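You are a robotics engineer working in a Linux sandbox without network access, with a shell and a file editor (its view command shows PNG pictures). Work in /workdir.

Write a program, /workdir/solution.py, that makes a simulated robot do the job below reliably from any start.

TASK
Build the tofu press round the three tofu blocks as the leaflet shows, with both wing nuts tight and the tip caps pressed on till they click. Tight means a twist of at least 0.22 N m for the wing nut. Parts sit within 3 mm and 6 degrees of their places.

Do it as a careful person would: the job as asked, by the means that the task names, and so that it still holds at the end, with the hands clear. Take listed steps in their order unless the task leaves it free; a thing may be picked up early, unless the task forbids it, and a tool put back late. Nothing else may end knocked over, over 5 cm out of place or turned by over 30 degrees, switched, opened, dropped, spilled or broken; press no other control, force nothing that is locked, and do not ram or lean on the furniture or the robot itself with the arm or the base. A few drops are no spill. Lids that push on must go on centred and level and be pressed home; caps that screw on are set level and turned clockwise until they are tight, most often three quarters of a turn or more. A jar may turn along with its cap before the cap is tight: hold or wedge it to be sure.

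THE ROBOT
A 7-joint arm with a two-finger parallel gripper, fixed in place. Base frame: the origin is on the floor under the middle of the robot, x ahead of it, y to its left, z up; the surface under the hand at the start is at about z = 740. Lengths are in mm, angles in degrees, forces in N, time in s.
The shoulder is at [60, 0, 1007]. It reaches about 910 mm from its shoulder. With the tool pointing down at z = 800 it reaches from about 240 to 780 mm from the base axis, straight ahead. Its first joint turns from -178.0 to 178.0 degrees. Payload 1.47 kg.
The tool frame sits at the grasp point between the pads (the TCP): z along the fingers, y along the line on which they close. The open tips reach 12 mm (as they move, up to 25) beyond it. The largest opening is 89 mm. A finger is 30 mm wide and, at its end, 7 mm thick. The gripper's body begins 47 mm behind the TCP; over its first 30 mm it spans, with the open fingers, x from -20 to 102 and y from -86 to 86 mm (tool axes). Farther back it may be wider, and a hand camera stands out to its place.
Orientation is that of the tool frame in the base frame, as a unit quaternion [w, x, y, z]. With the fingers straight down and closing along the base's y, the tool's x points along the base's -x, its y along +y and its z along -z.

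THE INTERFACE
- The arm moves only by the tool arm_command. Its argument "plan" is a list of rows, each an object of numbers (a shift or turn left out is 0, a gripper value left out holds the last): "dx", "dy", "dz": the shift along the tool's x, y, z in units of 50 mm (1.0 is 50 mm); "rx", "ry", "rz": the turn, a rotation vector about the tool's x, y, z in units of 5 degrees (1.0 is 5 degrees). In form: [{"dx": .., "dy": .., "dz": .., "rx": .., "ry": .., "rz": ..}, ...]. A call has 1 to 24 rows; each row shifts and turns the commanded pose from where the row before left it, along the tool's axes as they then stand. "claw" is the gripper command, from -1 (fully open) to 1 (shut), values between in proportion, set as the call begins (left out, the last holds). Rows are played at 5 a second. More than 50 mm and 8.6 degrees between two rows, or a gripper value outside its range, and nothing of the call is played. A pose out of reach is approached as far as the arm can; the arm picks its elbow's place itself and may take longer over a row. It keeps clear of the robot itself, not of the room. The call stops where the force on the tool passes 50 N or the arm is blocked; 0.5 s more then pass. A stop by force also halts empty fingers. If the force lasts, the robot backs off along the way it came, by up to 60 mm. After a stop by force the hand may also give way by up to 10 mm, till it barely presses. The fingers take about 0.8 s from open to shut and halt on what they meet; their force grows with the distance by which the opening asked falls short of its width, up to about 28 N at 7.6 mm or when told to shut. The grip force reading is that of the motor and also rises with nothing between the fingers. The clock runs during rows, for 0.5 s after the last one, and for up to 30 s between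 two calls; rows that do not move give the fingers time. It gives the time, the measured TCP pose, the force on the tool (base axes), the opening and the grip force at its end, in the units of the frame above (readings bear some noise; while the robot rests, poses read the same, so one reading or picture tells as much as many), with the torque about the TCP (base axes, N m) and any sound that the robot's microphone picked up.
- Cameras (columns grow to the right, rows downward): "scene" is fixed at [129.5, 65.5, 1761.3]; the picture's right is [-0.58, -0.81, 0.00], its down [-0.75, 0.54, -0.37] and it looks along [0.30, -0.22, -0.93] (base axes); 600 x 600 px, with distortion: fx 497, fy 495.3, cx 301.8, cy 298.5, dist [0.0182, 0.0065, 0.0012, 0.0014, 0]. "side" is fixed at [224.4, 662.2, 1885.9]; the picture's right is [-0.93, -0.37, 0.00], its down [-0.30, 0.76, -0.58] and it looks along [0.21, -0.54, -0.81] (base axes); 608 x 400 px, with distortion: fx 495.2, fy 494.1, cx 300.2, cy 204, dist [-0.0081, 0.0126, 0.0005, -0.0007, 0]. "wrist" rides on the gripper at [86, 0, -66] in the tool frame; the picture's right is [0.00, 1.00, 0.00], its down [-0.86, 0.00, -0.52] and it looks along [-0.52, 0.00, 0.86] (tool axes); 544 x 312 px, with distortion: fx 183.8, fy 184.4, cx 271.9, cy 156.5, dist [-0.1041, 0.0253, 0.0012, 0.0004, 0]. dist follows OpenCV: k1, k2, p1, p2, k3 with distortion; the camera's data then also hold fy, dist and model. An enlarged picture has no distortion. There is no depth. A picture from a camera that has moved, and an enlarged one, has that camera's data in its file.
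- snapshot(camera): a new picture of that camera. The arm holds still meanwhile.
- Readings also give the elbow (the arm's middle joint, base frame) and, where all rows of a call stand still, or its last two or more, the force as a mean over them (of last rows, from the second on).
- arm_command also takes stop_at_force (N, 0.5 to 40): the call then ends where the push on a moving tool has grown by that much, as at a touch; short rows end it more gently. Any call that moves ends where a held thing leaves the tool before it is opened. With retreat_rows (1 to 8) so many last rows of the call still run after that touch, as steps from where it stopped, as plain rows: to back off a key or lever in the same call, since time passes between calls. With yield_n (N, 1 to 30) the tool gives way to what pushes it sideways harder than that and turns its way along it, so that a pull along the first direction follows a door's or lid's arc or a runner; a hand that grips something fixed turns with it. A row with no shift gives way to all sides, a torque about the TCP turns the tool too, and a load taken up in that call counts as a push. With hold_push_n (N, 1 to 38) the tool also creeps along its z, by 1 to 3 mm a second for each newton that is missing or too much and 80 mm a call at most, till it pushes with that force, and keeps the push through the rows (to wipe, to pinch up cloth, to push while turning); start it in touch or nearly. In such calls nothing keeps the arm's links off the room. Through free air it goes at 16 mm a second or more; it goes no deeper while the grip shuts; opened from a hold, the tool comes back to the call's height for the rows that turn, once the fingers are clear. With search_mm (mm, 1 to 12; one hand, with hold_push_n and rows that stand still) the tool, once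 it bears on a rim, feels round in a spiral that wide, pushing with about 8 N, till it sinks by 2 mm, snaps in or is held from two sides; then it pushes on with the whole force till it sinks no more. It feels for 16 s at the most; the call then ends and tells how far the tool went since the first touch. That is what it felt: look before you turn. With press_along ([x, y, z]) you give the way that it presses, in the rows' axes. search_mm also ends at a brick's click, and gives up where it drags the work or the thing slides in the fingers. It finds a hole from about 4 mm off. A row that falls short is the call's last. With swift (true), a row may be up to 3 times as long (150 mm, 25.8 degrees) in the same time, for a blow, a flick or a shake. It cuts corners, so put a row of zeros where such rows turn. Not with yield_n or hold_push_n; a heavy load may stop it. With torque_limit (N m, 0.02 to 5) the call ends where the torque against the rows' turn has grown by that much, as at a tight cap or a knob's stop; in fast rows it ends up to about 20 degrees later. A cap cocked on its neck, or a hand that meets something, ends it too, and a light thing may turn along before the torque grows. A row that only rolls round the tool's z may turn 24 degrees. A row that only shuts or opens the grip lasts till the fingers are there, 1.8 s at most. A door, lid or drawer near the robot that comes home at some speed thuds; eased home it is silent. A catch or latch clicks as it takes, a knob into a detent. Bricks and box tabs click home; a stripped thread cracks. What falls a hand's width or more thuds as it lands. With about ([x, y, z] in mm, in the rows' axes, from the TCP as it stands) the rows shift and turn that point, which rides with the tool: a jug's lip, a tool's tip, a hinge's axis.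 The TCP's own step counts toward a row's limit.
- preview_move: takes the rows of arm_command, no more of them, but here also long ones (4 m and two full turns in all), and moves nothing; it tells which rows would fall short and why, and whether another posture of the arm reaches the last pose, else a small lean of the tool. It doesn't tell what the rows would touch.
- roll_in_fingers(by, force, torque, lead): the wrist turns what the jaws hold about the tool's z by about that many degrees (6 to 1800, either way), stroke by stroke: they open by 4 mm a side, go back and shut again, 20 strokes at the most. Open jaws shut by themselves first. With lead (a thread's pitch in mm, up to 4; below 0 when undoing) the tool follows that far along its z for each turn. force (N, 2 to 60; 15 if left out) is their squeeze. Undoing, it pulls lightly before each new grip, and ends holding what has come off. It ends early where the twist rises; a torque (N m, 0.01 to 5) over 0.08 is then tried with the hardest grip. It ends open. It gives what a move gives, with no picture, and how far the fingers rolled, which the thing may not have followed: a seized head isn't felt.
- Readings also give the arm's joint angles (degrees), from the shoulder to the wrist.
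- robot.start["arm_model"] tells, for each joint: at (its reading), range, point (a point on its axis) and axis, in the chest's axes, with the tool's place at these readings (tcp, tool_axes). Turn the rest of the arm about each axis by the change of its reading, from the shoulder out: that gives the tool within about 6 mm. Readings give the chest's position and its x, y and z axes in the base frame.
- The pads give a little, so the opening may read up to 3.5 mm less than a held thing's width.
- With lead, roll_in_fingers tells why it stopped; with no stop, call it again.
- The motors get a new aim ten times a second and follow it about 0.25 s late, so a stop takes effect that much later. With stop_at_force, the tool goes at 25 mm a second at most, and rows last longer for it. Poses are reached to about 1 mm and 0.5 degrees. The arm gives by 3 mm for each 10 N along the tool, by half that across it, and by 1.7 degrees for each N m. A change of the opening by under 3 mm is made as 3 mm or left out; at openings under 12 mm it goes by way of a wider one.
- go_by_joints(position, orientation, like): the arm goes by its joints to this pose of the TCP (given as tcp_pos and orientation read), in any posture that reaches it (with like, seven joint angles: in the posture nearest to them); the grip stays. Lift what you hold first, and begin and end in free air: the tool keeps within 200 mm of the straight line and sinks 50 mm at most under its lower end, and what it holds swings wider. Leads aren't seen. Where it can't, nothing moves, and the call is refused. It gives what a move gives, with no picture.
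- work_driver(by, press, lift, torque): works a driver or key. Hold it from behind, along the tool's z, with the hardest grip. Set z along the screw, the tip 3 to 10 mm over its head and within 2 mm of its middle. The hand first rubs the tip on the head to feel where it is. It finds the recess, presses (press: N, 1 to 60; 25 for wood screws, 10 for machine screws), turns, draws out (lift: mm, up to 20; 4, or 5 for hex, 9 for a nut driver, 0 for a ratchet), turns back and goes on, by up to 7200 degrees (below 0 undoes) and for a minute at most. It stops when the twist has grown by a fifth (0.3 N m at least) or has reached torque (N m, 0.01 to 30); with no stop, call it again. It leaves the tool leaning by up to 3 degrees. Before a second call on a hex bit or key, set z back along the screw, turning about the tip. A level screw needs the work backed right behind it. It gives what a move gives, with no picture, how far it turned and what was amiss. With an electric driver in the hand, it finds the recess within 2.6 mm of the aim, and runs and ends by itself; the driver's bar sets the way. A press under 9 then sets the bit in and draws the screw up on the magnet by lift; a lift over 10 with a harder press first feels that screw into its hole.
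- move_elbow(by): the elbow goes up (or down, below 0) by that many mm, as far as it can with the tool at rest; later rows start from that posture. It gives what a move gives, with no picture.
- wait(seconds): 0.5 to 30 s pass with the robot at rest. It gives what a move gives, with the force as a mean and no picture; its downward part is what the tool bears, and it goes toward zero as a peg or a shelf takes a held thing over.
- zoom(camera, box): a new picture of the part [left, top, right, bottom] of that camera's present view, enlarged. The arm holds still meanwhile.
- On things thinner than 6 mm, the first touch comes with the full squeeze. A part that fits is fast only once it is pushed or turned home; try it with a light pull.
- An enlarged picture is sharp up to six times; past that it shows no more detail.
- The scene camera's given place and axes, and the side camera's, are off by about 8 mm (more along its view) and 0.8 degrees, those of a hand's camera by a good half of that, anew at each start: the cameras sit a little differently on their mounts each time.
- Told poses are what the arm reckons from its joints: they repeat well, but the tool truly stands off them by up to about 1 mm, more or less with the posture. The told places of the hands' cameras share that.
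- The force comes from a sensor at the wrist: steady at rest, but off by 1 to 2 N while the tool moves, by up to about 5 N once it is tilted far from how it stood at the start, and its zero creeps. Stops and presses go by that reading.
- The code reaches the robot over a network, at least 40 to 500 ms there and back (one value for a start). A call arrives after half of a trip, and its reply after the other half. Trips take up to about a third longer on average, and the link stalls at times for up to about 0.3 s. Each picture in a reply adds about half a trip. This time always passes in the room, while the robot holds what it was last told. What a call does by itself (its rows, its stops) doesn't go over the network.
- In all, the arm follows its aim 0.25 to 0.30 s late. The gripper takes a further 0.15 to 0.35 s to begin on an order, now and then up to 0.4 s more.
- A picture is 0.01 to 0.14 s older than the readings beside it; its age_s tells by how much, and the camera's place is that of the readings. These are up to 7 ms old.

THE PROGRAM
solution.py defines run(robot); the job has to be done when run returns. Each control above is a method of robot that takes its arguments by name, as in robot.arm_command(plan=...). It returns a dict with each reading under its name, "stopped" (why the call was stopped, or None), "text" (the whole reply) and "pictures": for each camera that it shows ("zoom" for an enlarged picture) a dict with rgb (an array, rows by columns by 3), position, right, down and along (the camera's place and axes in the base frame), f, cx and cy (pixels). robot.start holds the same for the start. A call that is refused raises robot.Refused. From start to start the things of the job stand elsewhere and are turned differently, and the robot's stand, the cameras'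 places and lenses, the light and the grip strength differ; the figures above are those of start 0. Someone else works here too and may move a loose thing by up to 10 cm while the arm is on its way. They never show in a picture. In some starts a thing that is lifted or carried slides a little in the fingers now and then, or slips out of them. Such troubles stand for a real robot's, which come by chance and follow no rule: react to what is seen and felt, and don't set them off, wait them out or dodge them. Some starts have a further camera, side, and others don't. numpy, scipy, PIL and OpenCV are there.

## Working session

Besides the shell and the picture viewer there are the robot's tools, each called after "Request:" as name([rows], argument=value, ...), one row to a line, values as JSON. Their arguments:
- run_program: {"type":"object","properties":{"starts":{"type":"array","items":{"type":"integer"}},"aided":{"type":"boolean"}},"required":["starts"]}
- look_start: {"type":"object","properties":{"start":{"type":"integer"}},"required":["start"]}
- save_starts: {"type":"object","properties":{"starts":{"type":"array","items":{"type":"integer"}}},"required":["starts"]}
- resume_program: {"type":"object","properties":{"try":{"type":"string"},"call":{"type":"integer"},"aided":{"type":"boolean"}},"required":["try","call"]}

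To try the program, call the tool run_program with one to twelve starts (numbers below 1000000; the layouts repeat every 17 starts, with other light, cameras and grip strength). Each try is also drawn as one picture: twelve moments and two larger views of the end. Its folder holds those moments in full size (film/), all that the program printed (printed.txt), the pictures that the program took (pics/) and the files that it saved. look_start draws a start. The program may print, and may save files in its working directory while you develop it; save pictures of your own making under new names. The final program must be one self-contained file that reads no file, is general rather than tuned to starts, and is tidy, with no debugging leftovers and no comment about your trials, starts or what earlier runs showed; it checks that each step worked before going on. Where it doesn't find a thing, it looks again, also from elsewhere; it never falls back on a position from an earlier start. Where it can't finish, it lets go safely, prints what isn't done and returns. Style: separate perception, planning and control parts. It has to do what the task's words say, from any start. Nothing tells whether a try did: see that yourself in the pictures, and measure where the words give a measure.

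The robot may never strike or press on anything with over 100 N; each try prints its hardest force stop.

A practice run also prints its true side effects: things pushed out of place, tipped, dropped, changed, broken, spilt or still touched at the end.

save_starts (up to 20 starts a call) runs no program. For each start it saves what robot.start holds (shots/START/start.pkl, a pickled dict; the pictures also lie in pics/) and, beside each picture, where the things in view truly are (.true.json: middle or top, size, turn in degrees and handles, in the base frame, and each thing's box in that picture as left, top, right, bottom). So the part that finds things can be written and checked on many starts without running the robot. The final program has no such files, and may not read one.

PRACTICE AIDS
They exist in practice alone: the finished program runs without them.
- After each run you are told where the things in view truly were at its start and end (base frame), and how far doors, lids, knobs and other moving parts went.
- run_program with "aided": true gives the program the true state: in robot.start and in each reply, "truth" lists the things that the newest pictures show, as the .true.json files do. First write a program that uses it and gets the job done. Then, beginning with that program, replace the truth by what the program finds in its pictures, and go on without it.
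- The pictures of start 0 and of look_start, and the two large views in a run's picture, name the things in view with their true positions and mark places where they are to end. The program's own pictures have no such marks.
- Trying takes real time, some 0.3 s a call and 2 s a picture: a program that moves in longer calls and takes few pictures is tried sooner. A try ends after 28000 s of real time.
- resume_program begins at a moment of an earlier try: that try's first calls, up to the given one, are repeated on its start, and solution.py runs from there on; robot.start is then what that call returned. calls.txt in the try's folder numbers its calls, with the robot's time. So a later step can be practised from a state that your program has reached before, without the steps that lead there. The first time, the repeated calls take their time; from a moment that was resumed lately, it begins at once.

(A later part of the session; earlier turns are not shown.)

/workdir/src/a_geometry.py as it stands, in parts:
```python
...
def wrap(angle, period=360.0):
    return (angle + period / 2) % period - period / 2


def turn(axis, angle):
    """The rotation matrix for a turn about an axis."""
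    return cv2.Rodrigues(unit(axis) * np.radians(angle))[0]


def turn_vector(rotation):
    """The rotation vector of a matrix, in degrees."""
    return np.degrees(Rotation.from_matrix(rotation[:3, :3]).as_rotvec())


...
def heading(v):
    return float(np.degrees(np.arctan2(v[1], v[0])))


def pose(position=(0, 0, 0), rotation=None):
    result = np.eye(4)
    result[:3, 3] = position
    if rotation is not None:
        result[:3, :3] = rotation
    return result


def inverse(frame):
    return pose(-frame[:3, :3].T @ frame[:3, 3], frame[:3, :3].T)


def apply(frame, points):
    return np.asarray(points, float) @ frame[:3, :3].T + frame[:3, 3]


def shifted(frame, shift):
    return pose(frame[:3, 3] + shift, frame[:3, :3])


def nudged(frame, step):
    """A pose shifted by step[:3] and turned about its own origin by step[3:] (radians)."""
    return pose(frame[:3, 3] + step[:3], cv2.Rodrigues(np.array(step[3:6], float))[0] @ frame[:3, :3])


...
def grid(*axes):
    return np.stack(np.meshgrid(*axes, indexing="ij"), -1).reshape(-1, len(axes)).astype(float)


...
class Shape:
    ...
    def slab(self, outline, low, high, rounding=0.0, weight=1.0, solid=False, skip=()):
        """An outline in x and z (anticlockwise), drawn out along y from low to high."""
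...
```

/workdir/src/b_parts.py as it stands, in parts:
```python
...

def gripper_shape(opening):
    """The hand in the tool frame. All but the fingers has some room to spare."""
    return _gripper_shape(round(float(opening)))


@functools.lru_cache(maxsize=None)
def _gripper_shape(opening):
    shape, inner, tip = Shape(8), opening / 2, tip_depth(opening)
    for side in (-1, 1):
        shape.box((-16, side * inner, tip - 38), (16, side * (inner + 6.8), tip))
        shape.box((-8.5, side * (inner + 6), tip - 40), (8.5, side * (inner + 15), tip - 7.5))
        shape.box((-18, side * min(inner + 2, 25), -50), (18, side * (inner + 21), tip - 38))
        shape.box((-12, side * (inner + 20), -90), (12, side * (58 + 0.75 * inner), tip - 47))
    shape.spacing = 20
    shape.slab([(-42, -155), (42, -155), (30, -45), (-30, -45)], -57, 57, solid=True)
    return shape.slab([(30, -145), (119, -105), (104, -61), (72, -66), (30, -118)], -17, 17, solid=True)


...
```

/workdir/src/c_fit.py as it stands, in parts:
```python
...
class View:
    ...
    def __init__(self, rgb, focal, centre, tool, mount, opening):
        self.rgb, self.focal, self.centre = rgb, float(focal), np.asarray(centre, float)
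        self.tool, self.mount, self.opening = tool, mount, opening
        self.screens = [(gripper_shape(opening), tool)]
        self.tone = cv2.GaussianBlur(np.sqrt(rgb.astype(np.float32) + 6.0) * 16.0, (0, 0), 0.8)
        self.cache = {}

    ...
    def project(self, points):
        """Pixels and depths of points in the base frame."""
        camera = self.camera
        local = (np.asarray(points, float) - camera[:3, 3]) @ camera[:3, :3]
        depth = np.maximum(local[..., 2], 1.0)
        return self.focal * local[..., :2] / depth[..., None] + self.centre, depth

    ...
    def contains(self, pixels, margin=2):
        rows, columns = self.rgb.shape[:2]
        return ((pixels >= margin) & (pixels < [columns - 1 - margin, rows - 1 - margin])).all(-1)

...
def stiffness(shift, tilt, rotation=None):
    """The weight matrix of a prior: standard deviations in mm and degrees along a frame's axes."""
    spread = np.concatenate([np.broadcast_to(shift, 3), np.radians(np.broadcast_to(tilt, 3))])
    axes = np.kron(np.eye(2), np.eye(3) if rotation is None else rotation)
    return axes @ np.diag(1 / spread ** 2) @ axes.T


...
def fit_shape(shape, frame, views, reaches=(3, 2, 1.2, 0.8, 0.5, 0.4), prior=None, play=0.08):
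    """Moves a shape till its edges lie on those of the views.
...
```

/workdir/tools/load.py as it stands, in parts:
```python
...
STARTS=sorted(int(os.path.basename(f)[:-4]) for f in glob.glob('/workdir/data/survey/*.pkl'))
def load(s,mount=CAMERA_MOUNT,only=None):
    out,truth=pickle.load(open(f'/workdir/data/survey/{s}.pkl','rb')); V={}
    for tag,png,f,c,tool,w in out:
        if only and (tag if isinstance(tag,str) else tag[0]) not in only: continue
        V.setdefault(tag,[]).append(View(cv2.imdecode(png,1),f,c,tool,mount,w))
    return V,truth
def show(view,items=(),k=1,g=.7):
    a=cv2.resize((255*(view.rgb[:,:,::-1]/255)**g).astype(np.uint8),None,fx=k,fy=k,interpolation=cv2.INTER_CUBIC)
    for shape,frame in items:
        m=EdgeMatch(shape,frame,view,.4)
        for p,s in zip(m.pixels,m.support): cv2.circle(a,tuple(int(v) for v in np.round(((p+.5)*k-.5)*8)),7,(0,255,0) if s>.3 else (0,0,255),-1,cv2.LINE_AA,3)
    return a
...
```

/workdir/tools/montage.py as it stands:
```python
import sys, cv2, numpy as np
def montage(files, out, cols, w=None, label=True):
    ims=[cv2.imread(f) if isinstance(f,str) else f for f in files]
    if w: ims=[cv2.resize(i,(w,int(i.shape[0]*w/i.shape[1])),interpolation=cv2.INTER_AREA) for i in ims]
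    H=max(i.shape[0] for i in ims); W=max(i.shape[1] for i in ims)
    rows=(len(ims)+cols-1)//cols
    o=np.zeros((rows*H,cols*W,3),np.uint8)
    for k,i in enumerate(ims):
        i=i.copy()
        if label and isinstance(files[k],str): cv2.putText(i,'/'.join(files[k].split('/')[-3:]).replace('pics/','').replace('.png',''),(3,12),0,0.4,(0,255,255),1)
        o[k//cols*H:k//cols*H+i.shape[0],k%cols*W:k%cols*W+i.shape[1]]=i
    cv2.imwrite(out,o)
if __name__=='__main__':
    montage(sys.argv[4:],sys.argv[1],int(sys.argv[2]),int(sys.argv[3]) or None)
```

View /tmp/m.png

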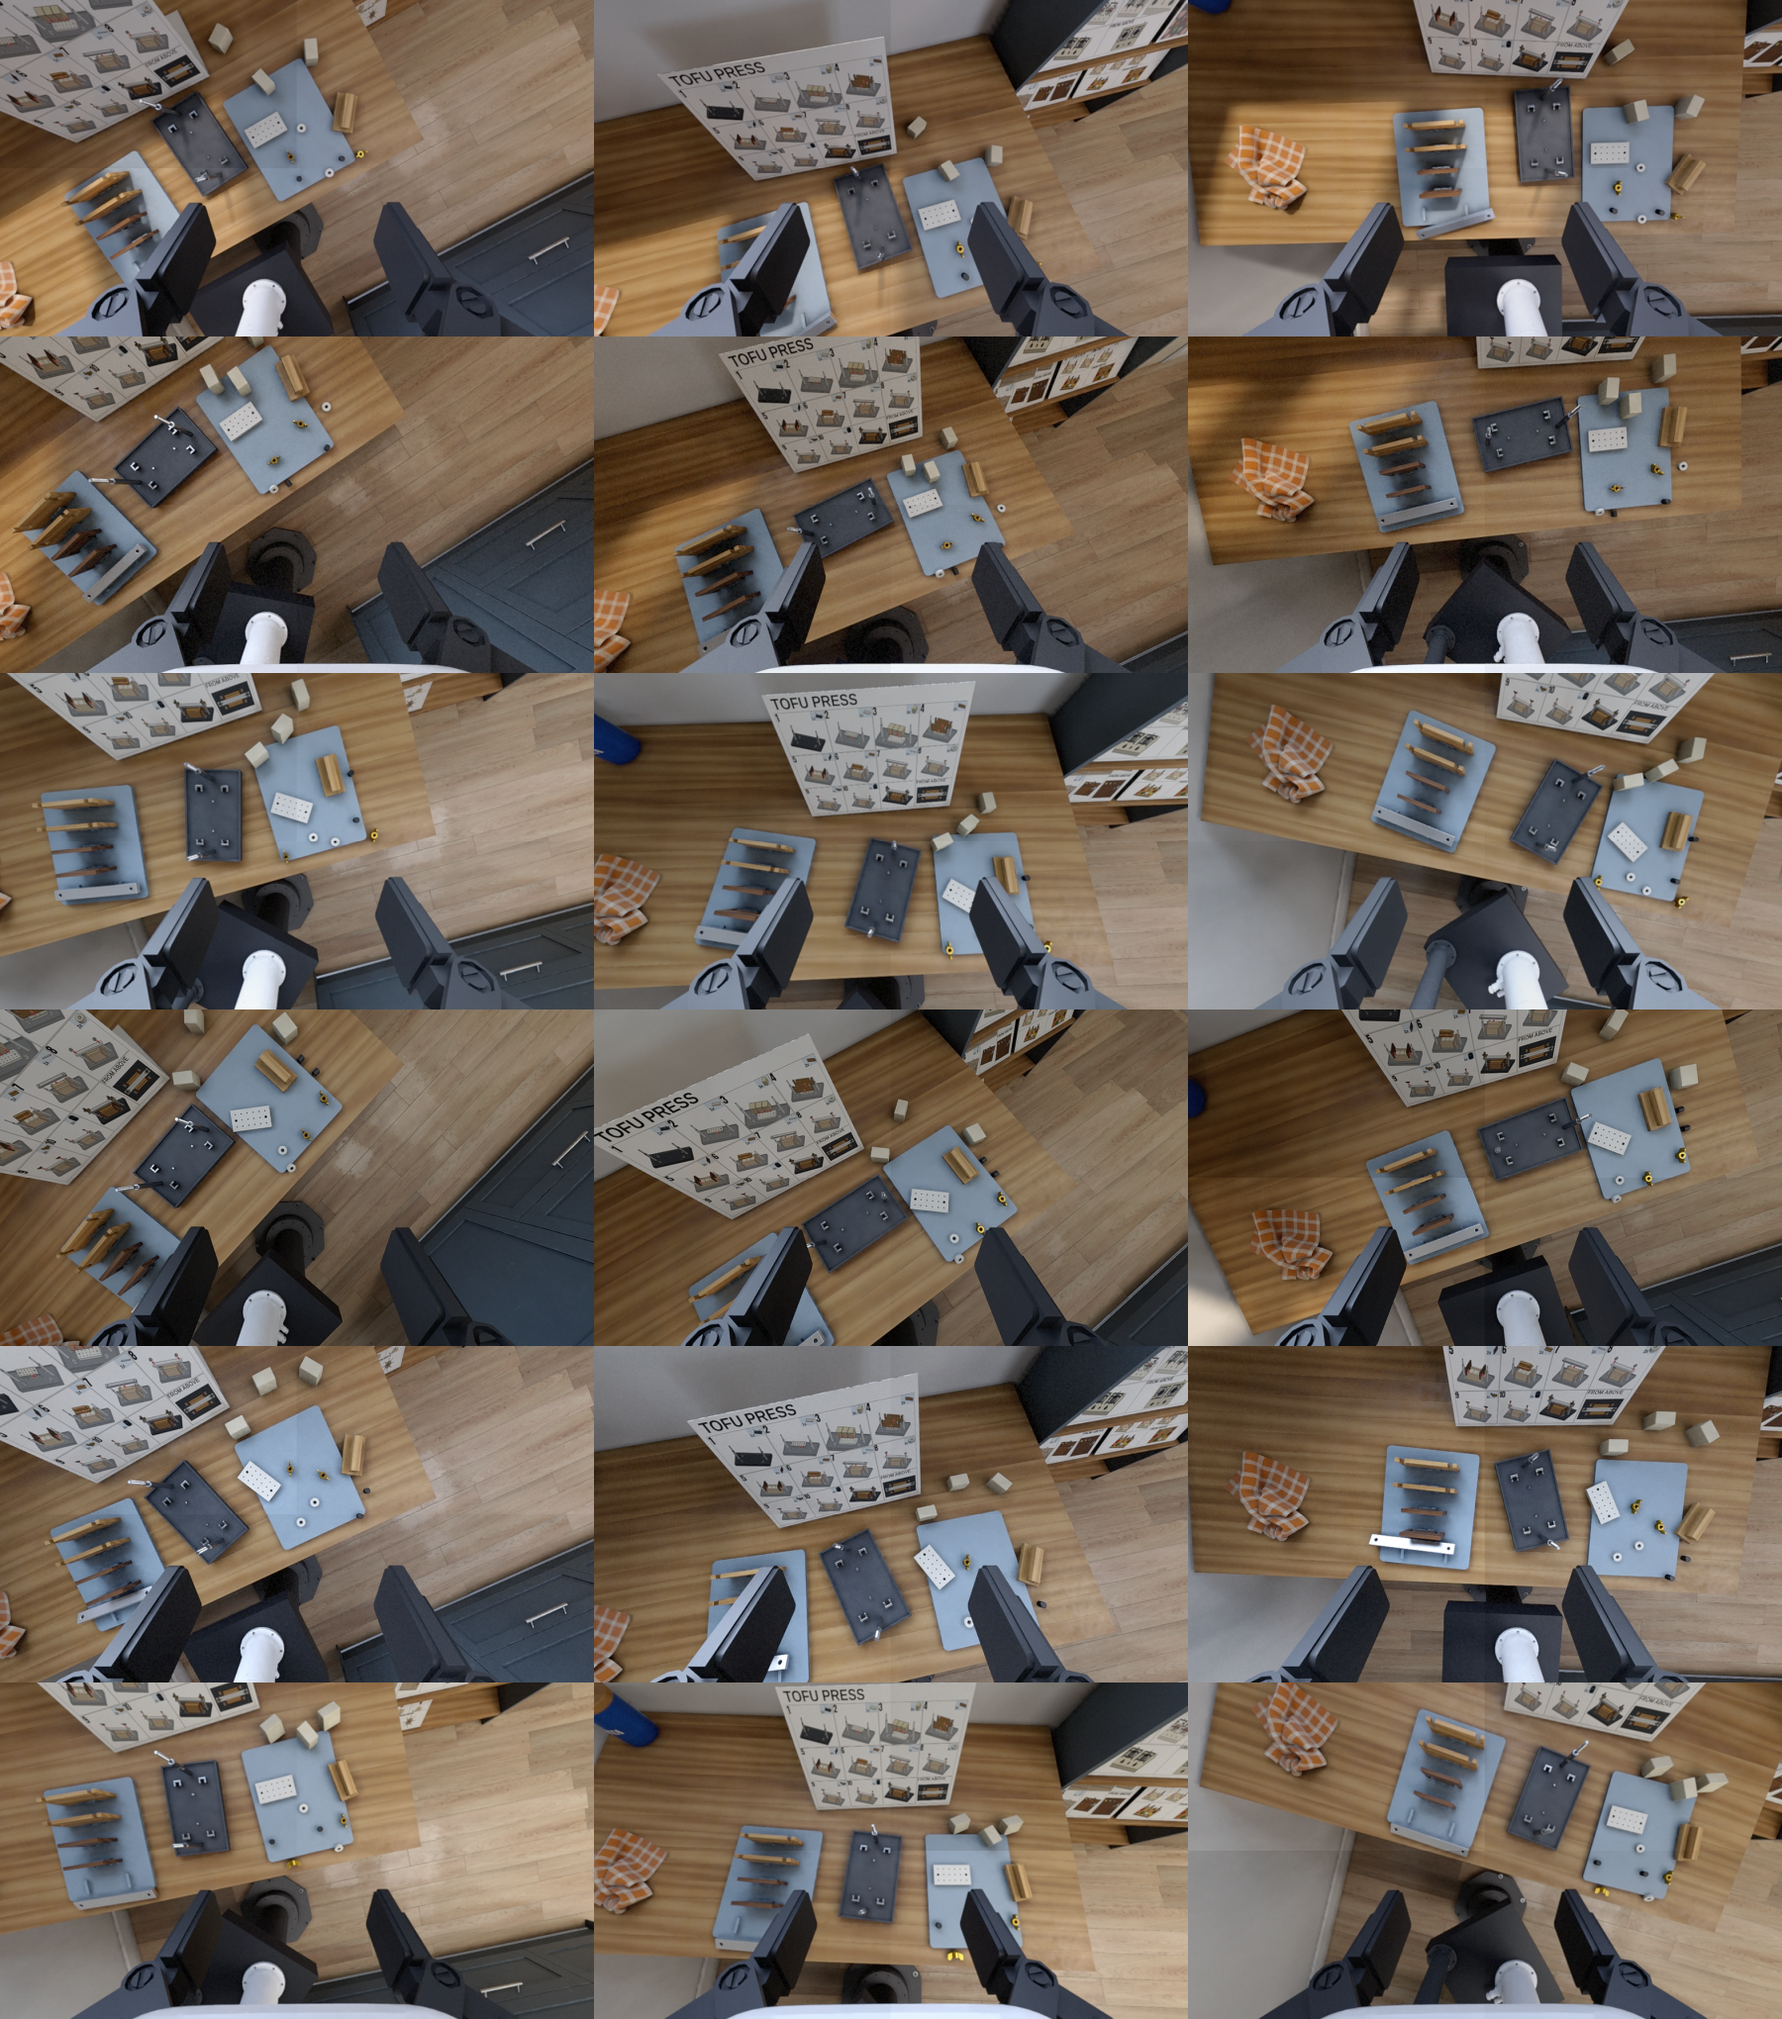

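```bash
cd /workdir && cat > tools/ref.py <<'E'
from load import *
from scipy.optimize import least_squares
K={k.name:k for k in LEAFLET_ORDER}
def calib(views,frame):
    marks=grid((-98,98),(0,),(100,150)).tolist()+grid((-90,90),(-50,50),(22,)).tolist()
    mount=CAMERA_MOUNT
    for it in range(2):
        fits=[]
        for v in views:
            c=v.camera
            starts=[shifted(frame,c[:3,:2]@d) for d in (grid((-5,0,5),(-5,0,5)) if it==0 else [np.zeros(2)])]
            fits.append(max((fit_shape(BASE.shape,f,[v],(4,2.5,1.5,.8,.5) if it==0 else (1,.6,.4),(f,stiffness(10,1))) for f in starts),key=lambda f:f.edges))
        seen=[v.project(apply(f.frame,marks))[0] for v,f in zip(views,fits)]
        def res(x):
            F=nudged(frame,np.r_[x[:3],0,0,x[3]])
            for v in views: v.mount=nudged(mount,x[4:])
            return np.concatenate([(v.project(apply(F,marks))[0]-s).ravel() for v,s in zip(views,seen)])
        r=least_squares(res,np.zeros(10),x_scale=[1,1,1,.003,1,1,1,.003,.003,.003],loss='soft_l1',f_scale=.3); x=r.x; res(x)
        frame=nudged(frame,np.r_[x[:3],0,0,x[3]]); mount=nudged(mount,x[4:])
    return frame,mount,r.fun.std(),[f.edges for f in fits]
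if __name__=='__main__':
  R={}
  for s in STARTS:
    V,truth=load(s); t=[t for t in truth if 'base' in t['name']][0]; F0=pose(np.array(t['centre'])-75*Z,turn(Z,t['yaw']))
    F,mount,rms,e=calib(V['base'],F0)
    print(s,F[:3,3]-F0[:3,3],round(wrap(heading(F[:3,0])-t['yaw']),2),mount[:3,3]-CAMERA_MOUNT[:3,3],turn_vector(mount@inverse(CAMERA_MOUNT)),round(rms,2),np.array(e))
    for vs in V.values():
        for v in vs: v.mount=mount
    parts=[]
    for t in truth:
        if t['name'] not in K: continue
        k=K[t['name']]; c=np.array(t['centre']); tilt=t.get('tilt',0)
        vs=[v for v in V['walls']+V['near']+V['far'] if v.contains(v.project(c)[0],30)][:4]
        Rs=[turn(turn(Z,a)@X,tilt)@turn(Z,t['yaw']+y) for a in (range(0,360,30) if tilt>3 else [0]) for y in ((0,) if tilt<60 else range(0,180,30))]
        if tilt>60: Rs=[turn(Z,t['yaw']+y)@r for y in (0,90,180,270) for r in (turn(X,90),turn(Y,90))]
        f=max((fit_shape(k.shape,pose(c+F[:3,3]-F0[:3,3],r),vs,(2,1,.6),(pose(c+F[:3,3]-F0[:3,3],r),stiffness(1,10))) for r in Rs),key=lambda f:f.edges)
        parts.append((k.name,f.frame,f.edges,tuple(c)))
    print('   ',' '.join(f'{n[:5]}{e:.2f}' for n,_,e,_ in parts))
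    R[s]=dict(base=F,mount=mount,parts=parts)
  pickle.dump(R,open('/workdir/data/ref.pkl','wb'))
E
cd tools && time python3 ref.py
```

```text
17 [-0.  0. -0.] 0.0 [-4.28  5.   -2.58] [ 0. -0. -0.] 0.0 [0. 0. 0. 0. 0. 0.]
    drain0.00 tofu 0.00 tofu 0.00 tofu 0.00 long 0.00 short0.00 long 0.00 short0.00 press0.00 cross0.00 nylon0.00 nylon0.00 wing 0.00 tip c0.00 wing 0.00
18 [ 0.  0. -0.] -0.0 [-4.28  5.   -2.58] [ 0. -0.  0.] 0.0 [0. 0. 0. 0. 0. 0.]
    drain0.00 tofu 0.00 tofu 0.00 tofu 0.00 long 0.00 short0.00 long 0.00 short0.00 press0.00 cross0.00 nylon0.00 nylon0.00 wing 0.00 tip c0.00 wing 0.00
19 [ 0. -0.  0.] -0.0 [-4.28  5.   -2.58] [0. 0. 0.] 0.0 [0. 0. 0. 0. 0. 0.]
    drain0.00 tofu 0.00 tofu 0.00 tofu 0.00 long 0.00 short0.00 long 0.00 short0.00 press0.00 cross0.00 nylon0.00 nylon0.00 wing 0.00 tip c0.00 wing 0.00
20 [ 0.  0. -0.] 0.0 [-4.28  5.   -2.58] [-0.  0. -0.] 0.0 [0. 0. 0. 0. 0. 0.]
    drain0.00 tofu 0.00 tofu 0.00 tofu 0.00 long 0.00 short0.00 long 0.00 short0.00 press0.00 cross0.00 nylon0.00 nylon0.00 wing 0.00 tip c0.00 wing 0.00
21 [ 0. -0. -0.] 0.0 [-4.28  5.   -2.58] [ 0.  0. -0.] 0.0 [0. 0. 0. 0. 0. 0.]
    drain0.00 tofu 0.00 tofu 0.00 tofu 0.00 long 0.00 short0.00 long 0.00 short0.00 press0.00 cross0.00 nylon0.00 nylon0.00 wing 0.00 tip c0.00 wing 0.00
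22 [ 0.  0. -0.] 0.0 [-4.28  5.   -2.58] [ 0. -0. -0.] 0.0 [0. 0. 0. 0. 0. 0.]
    drain0.00 tofu 0.00 tofu 0.00 tofu 0.00 long 0.00 short0.00 long 0.00 short0.00 press0.00 cross0.00 nylon0.00 nylon0.00 wing 0.00 tip c0.00 wing 0.00
23 [-0. -0.  0.] -0.0 [-4.28  5.   -2.59] [-0. -0.  0.] 0.0 [0. 0. 0. 0. 0. 0.]
    drain0.00 tofu 0.00 tofu 0.00 tofu 0.00 long 0.00 short0.00 long 0.00 short0.00 press0.00 cross0.00 nylon0.00 nylon0.00 wing 0.00 tip c0.00 wing 0.00
24 [ 0.  0. -0.] -0.0 [-4.28  5.   -2.59] [0. 0. 0.] 0.0 [0. 0. 0. 0. 0. 0.]
    drain0.00 tofu 0.00 tofu 0.00 tofu 0.00 long 0.00 short0.00 long 0.00 short0.00 press0.00 cross0.00 nylon0.00 nylon0.00 wing 0.00 tip c0.00 wing 0.00
25 [ 0.  0. -0.] 0.0 [-4.28  5.   -2.58] [ 0. -0.  0.] 0.0 [0. 0. 0. 0. 0. 0.]
    drain0.00 tofu 0.00 tofu 0.00 tofu 0.00 long 0.00 short0.00 long 0.00 short0.00 press0.00 cross0.00 nylon0.00 nylon0.00 wing 0.00 tip c0.00 wing 0.00
26 [-0. -0.  0.] 0.0 [-4.28  5.   -2.59] [ 0. -0. -0.] 0.0 [0. 0. 0. 0. 0. 0.]
    drain0.00 tofu 0.00 tofu 0.00 tofu 0.00 long 0.00 short0.00 long 0.00 short0.00 press0.00 cross0.00 nylon0.00 nylon0.00 wing 0.00 tip c0.00 wing 0.00
28 [ 0. -0. -0.] -0.0 [-4.28  5.   -2.58] [ 0. -0.  0.] 0.0 [0. 0. 0. 0. 0. 0.]
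    drain0.00 tofu 0.00 tofu 0.00 tofu 0.00 long 0.00 short0.00 long 0.00 short0.00 press0.00 cross0.00 nylon0.00 nylon0.00 wing 0.00 tip c0.00 wing 0.00
29 [ 0. -0. -0.] -0.0 [-4.28  5.   -2.59] [-0.  0.  0.] 0.0 [0. 0. 0. 0. 0. 0.]
    drain0.00 tofu 0.00 tofu 0.00 tofu 0.00 long 0.00 short0.00 long 0.00 short0.00 press0.00 cross0.00 nylon0.00 nylon0.00 wing 0.00 tip c0.00 wing 0.00
30 [-0.  0.  0.] -0.0 [-4.28  5.   -2.59] [0. 0. 0.] 0.0 [0. 0. 0. 0. 0. 0.]
    drain0.00 tofu 0.00 tofu 0.00 tofu 0.00 long 0.00 short0.00 long 0.00 short0.00 press0.00 cross0.00 nylon0.00 nylon0.00 wing 0.00 tip c0.00 wing 0.00
31 [ 0.  0. -0.] 0.0 [-4.28  5.   -2.58] [-0. -0. -0.] 0.0 [0. 0. 0. 0. 0. 0.]
    drain0.00 tofu 0.00 tofu 0.00 tofu 0.00 long 0.00 short0.00 long 0.00 short0.00 press0.00 cross0.00 nylon0.00 nylon0.00 wing 0.00 tip c0.00 wing 0.00
32 [-0. -0.  0.] 0.0 [-4.28  5.   -2.59] [ 0. -0. -0.] 0.0 [0. 0. 0. 0. 0. 0.]
    drain0.00 tofu 0.00 tofu 0.00 tofu 0.00 long 0.00 short0.00 long 0.00 short0.00 press0.00 cross0.00 nylon0.00 nylon0.00 wing 0.00 tip c0.00 wing 0.00
real	0m44.676s
user	0m43.897s
sys	0m0.386s
```

```bash
cd /workdir && python3 - <<'E'
s=open('src/b_parts.py').read()
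s=s.replace('''def gripper_shape(opening):
    """The hand in the tool frame. All but the fingers has some room to spare."""
    return _gripper_shape(round(float(opening)))
''','''def gripper_shape(opening, whole=True):
    """The whole hand, or just its fingers, in the tool frame. All but the fingers has some room to spare."""
    return _gripper_shape(round(float(opening)), whole)
''').replace("def _gripper_shape(opening):","def _gripper_shape(opening, whole):").replace('''    shape.spacing = 20
    shape.slab([(-42, -155), (42, -155), (30, -45), (-30, -45)], -57, 57, solid=True)
    return shape.slab([(30, -145), (119, -105), (104, -61), (72, -66), (30, -118)], -17, 17, solid=True)
''','''    if whole:
        shape.spacing = 20
        shape.slab([(-42, -155), (42, -155), (30, -45), (-30, -45)], -57, 57, solid=True)
        shape.slab([(30, -145), (119, -105), (104, -61), (72, -66), (30, -118)], -17, 17, solid=True)
    return shape
''')
open('src/b_parts.py','w').write(s)
s=open('src/c_fit.py').read()
s=s.replace("gripper_shape(opening), tool","gripper_shape(opening, whole=False), tool")
open('src/c_fit.py','w').write(s)
E
cd tools && time python3 ref.py
```

```text
17 [-0.36  0.21  0.23] 0.33 [-6.87  1.09  1.26] [-0.23  0.27  0.06] 0.26 [0.62 0.59 0.61 0.61 0.58 0.58]
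    drain0.72 tofu 0.67 tofu 0.76 tofu 0.69 long 0.64 short0.64 long 0.60 short0.63 press0.59 cross0.54 nylon0.68 nylon0.67 wing 0.65 tip c0.70 wing 0.66
18 [0.05 0.07 1.2 ] -0.14 [ 1.44  2.24 -8.58] [-0.13 -0.   -0.06] 0.31 [0.63 0.62 0.64 0.64 0.66 0.64]
    drain0.80 tofu 0.62 tofu 0.70 tofu 0.61 long 0.64 short0.59 long 0.58 short0.60 press0.60 cross0.73 nylon0.73 nylon0.71 wing 0.70 tip c0.68 wing 0.71
19 [ 0.61 -0.34  0.51] 0.17 [-1.02  0.58  5.41] [-0.1  -0.21  0.4 ] 0.32 [0.68 0.67 0.7  0.65 0.66 0.68]
    drain0.82 tofu 0.74 tofu 0.75 tofu 0.69 long 0.71 short0.67 long 0.68 short0.69 press0.63 cross0.76 nylon0.75 nylon0.75 wing 0.71 tip c0.76 wing 0.68
20 [-0.51 -0.04  0.68] 0.57 [ 1.74 -5.49 -3.07] [-0.24 -0.61 -0.25] 0.42 [0.65 0.62 0.64 0.61 0.61 0.63]
    drain0.77 tofu 0.68 tofu 0.61 tofu 0.68 long 0.65 short0.62 long 0.59 short0.64 press0.60 cross0.73 nylon0.71 nylon0.76 wing 0.72 tip c0.70 wing 0.71
21 [0.38 0.07 0.92] 0.4 [-0.57 -1.73 -8.29] [ 0.52  0.   -0.74] 0.39 [0.66 0.65 0.67 0.63 0.64 0.66]
    drain0.74 tofu 0.67 tofu 0.62 tofu 0.69 long 0.68 short0.63 long 0.63 short0.66 press0.59 cross0.70 nylon0.69 nylon0.74 wing 0.72 tip c0.73 wing 0.70
22 [-0.33  0.1   1.11] 0.33 [-1.77 -5.07 -6.74] [ 0.37  0.08 -0.01] 0.28 [0.59 0.63 0.63 0.6  0.6  0.6 ]
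    drain0.74 tofu 0.60 tofu 0.63 tofu 0.55 long 0.63 short0.62 long 0.63 short0.64 press0.60 cross0.70 nylon0.66 nylon0.69 wing 0.70 tip c0.69 wing 0.67
23 [0.21 0.09 0.82] -0.22 [-4.72 -0.64  1.94] [-0.4  -0.24  0.12] 0.32 [0.59 0.58 0.6  0.61 0.6  0.63]
    drain0.77 tofu 0.64 tofu 0.70 tofu 0.70 long 0.62 short0.60 long 0.62 short0.59 press0.58 cross0.75 nylon0.68 nylon0.68 wing 0.66 tip c0.66 wing 0.66
24 [-1.3   0.87  0.  ] 0.05 [-1.54  0.03 -0.15] [-0.25  0.15 -0.49] 0.38 [0.64 0.65 0.67 0.62 0.65 0.64]
    drain0.80 tofu 0.65 tofu 0.60 tofu 0.68 long 0.67 short0.68 long 0.63 short0.67 press0.64 cross0.77 nylon0.70 nylon0.74 wing 0.69 tip c0.67 wing 0.72
25 [ 0.75 -1.16  0.99] 0.57 [ 1.45  6.44 -0.06] [-0.08 -0.43 -0.41] 0.38 [0.64 0.62 0.63 0.62 0.64 0.63]
    drain0.68 tofu 0.66 tofu 0.57 tofu 0.57 long 0.67 short0.66 long 0.66 short0.65 press0.60 cross0.54 nylon0.67 nylon0.68 wing 0.70 tip c0.69 wing 0.69
26 [ 0.52 -1.09 -3.92] 1.54 [-2.   -3.15  4.28] [ 0.27 -0.03 -1.26] 1.3 [0.47 0.48 0.47 0.46 0.45 0.45]
    drain0.55 tofu 0.49 tofu 0.47 tofu 0.33 long 0.34 short0.61 long 0.17 short0.52 press0.39 cross0.75 nylon0.69 nylon0.52 wing 0.73 tip c0.36 wing 0.46
28 [ 0.27  0.67 -7.77] 0.44 [-1.86  2.96 10.75] [-0.31 -0.06 -0.03] 1.08 [0.42 0.35 0.38 0.47 0.39 0.38]
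    drain0.28 tofu 0.23 tofu 0.24 tofu 0.27 long 0.30 short0.36 long 0.35 short0.38 press0.35 cross0.36 nylon0.41 nylon0.30 wing 0.40 tip c0.40 wing 0.37
29 [ 0.04 -0.34  0.77] -0.04 [-1.24  1.78 -4.66] [-0.04  0.47 -0.37] 0.34 [0.61 0.59 0.61 0.62 0.62 0.61]
    drain0.69 tofu 0.71 tofu 0.69 tofu 0.56 long 0.62 short0.59 long 0.60 short0.59 press0.59 cross0.76 nylon0.67 nylon0.66 wing 0.57 tip c0.68 wing 0.70
30 [-0.39  0.36  1.02] 0.55 [ 3.25  0.12 -6.33] [-0.54  0.14 -0.4 ] 0.49 [0.61 0.58 0.65 0.63 0.62 0.63]
    drain0.76 tofu 0.63 tofu 0.62 tofu 0.53 long 0.61 short0.59 long 0.60 short0.50 press0.57 cross0.37 nylon0.73 nylon0.64 wing 0.68 tip c0.64 wing 0.56
31 [-1.46  0.25  2.19] 0.4 [  6.42  -4.38 -11.18] [-0.01 -0.19 -0.56] 0.51 [0.65 0.64 0.63 0.68 0.64 0.65]
    drain0.66 tofu 0.56 tofu 0.53 tofu 0.55 long 0.58 short0.65 long 0.47 short0.66 press0.54 cross0.67 nylon0.67 nylon0.70 wing 0.50 tip c0.69 wing 0.61
32 [-0.09  0.28  0.79] -0.27 [-1.18  2.62 -0.37] [-0.13 -0.11 -0.12] 0.29 [0.62 0.62 0.62 0.65 0.61 0.61]
    drain0.85 tofu 0.78 tofu 0.78 tofu 0.76 long 0.66 short0.64 long 0.65 short0.61 press0.64 cross0.81 nylon0.80 nylon0.73 wing 0.73 tip c0.71 wing 0.66
real	0m41.001s
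user	0m40.784s
sys	0m0.184s
```

```bash
cd /workdir/tools && python3 - <<'E'
from load import *
R=pickle.load(open('../data/ref.pkl','rb')); ims=[]
for s in (26,28,31):
    V,t=load(s,R[s]['mount'],['base']); ims+=[show(v,[(BASE.shape,R[s]['base'])]) for v in V['base'][1:6:2]]
    print([round(v.focal,1) for v in V['base']])
montage(ims,'/tmp/m.png',3)
E
```

```text
[636.6, 652.3, 639.8, 662.4, 651.0, 623.0]
[628.6, 645.7, 627.3, 666.6, 645.0, 636.0]
[637.9, 646.3, 627.9, 663.1, 649.0, 623.0]
```

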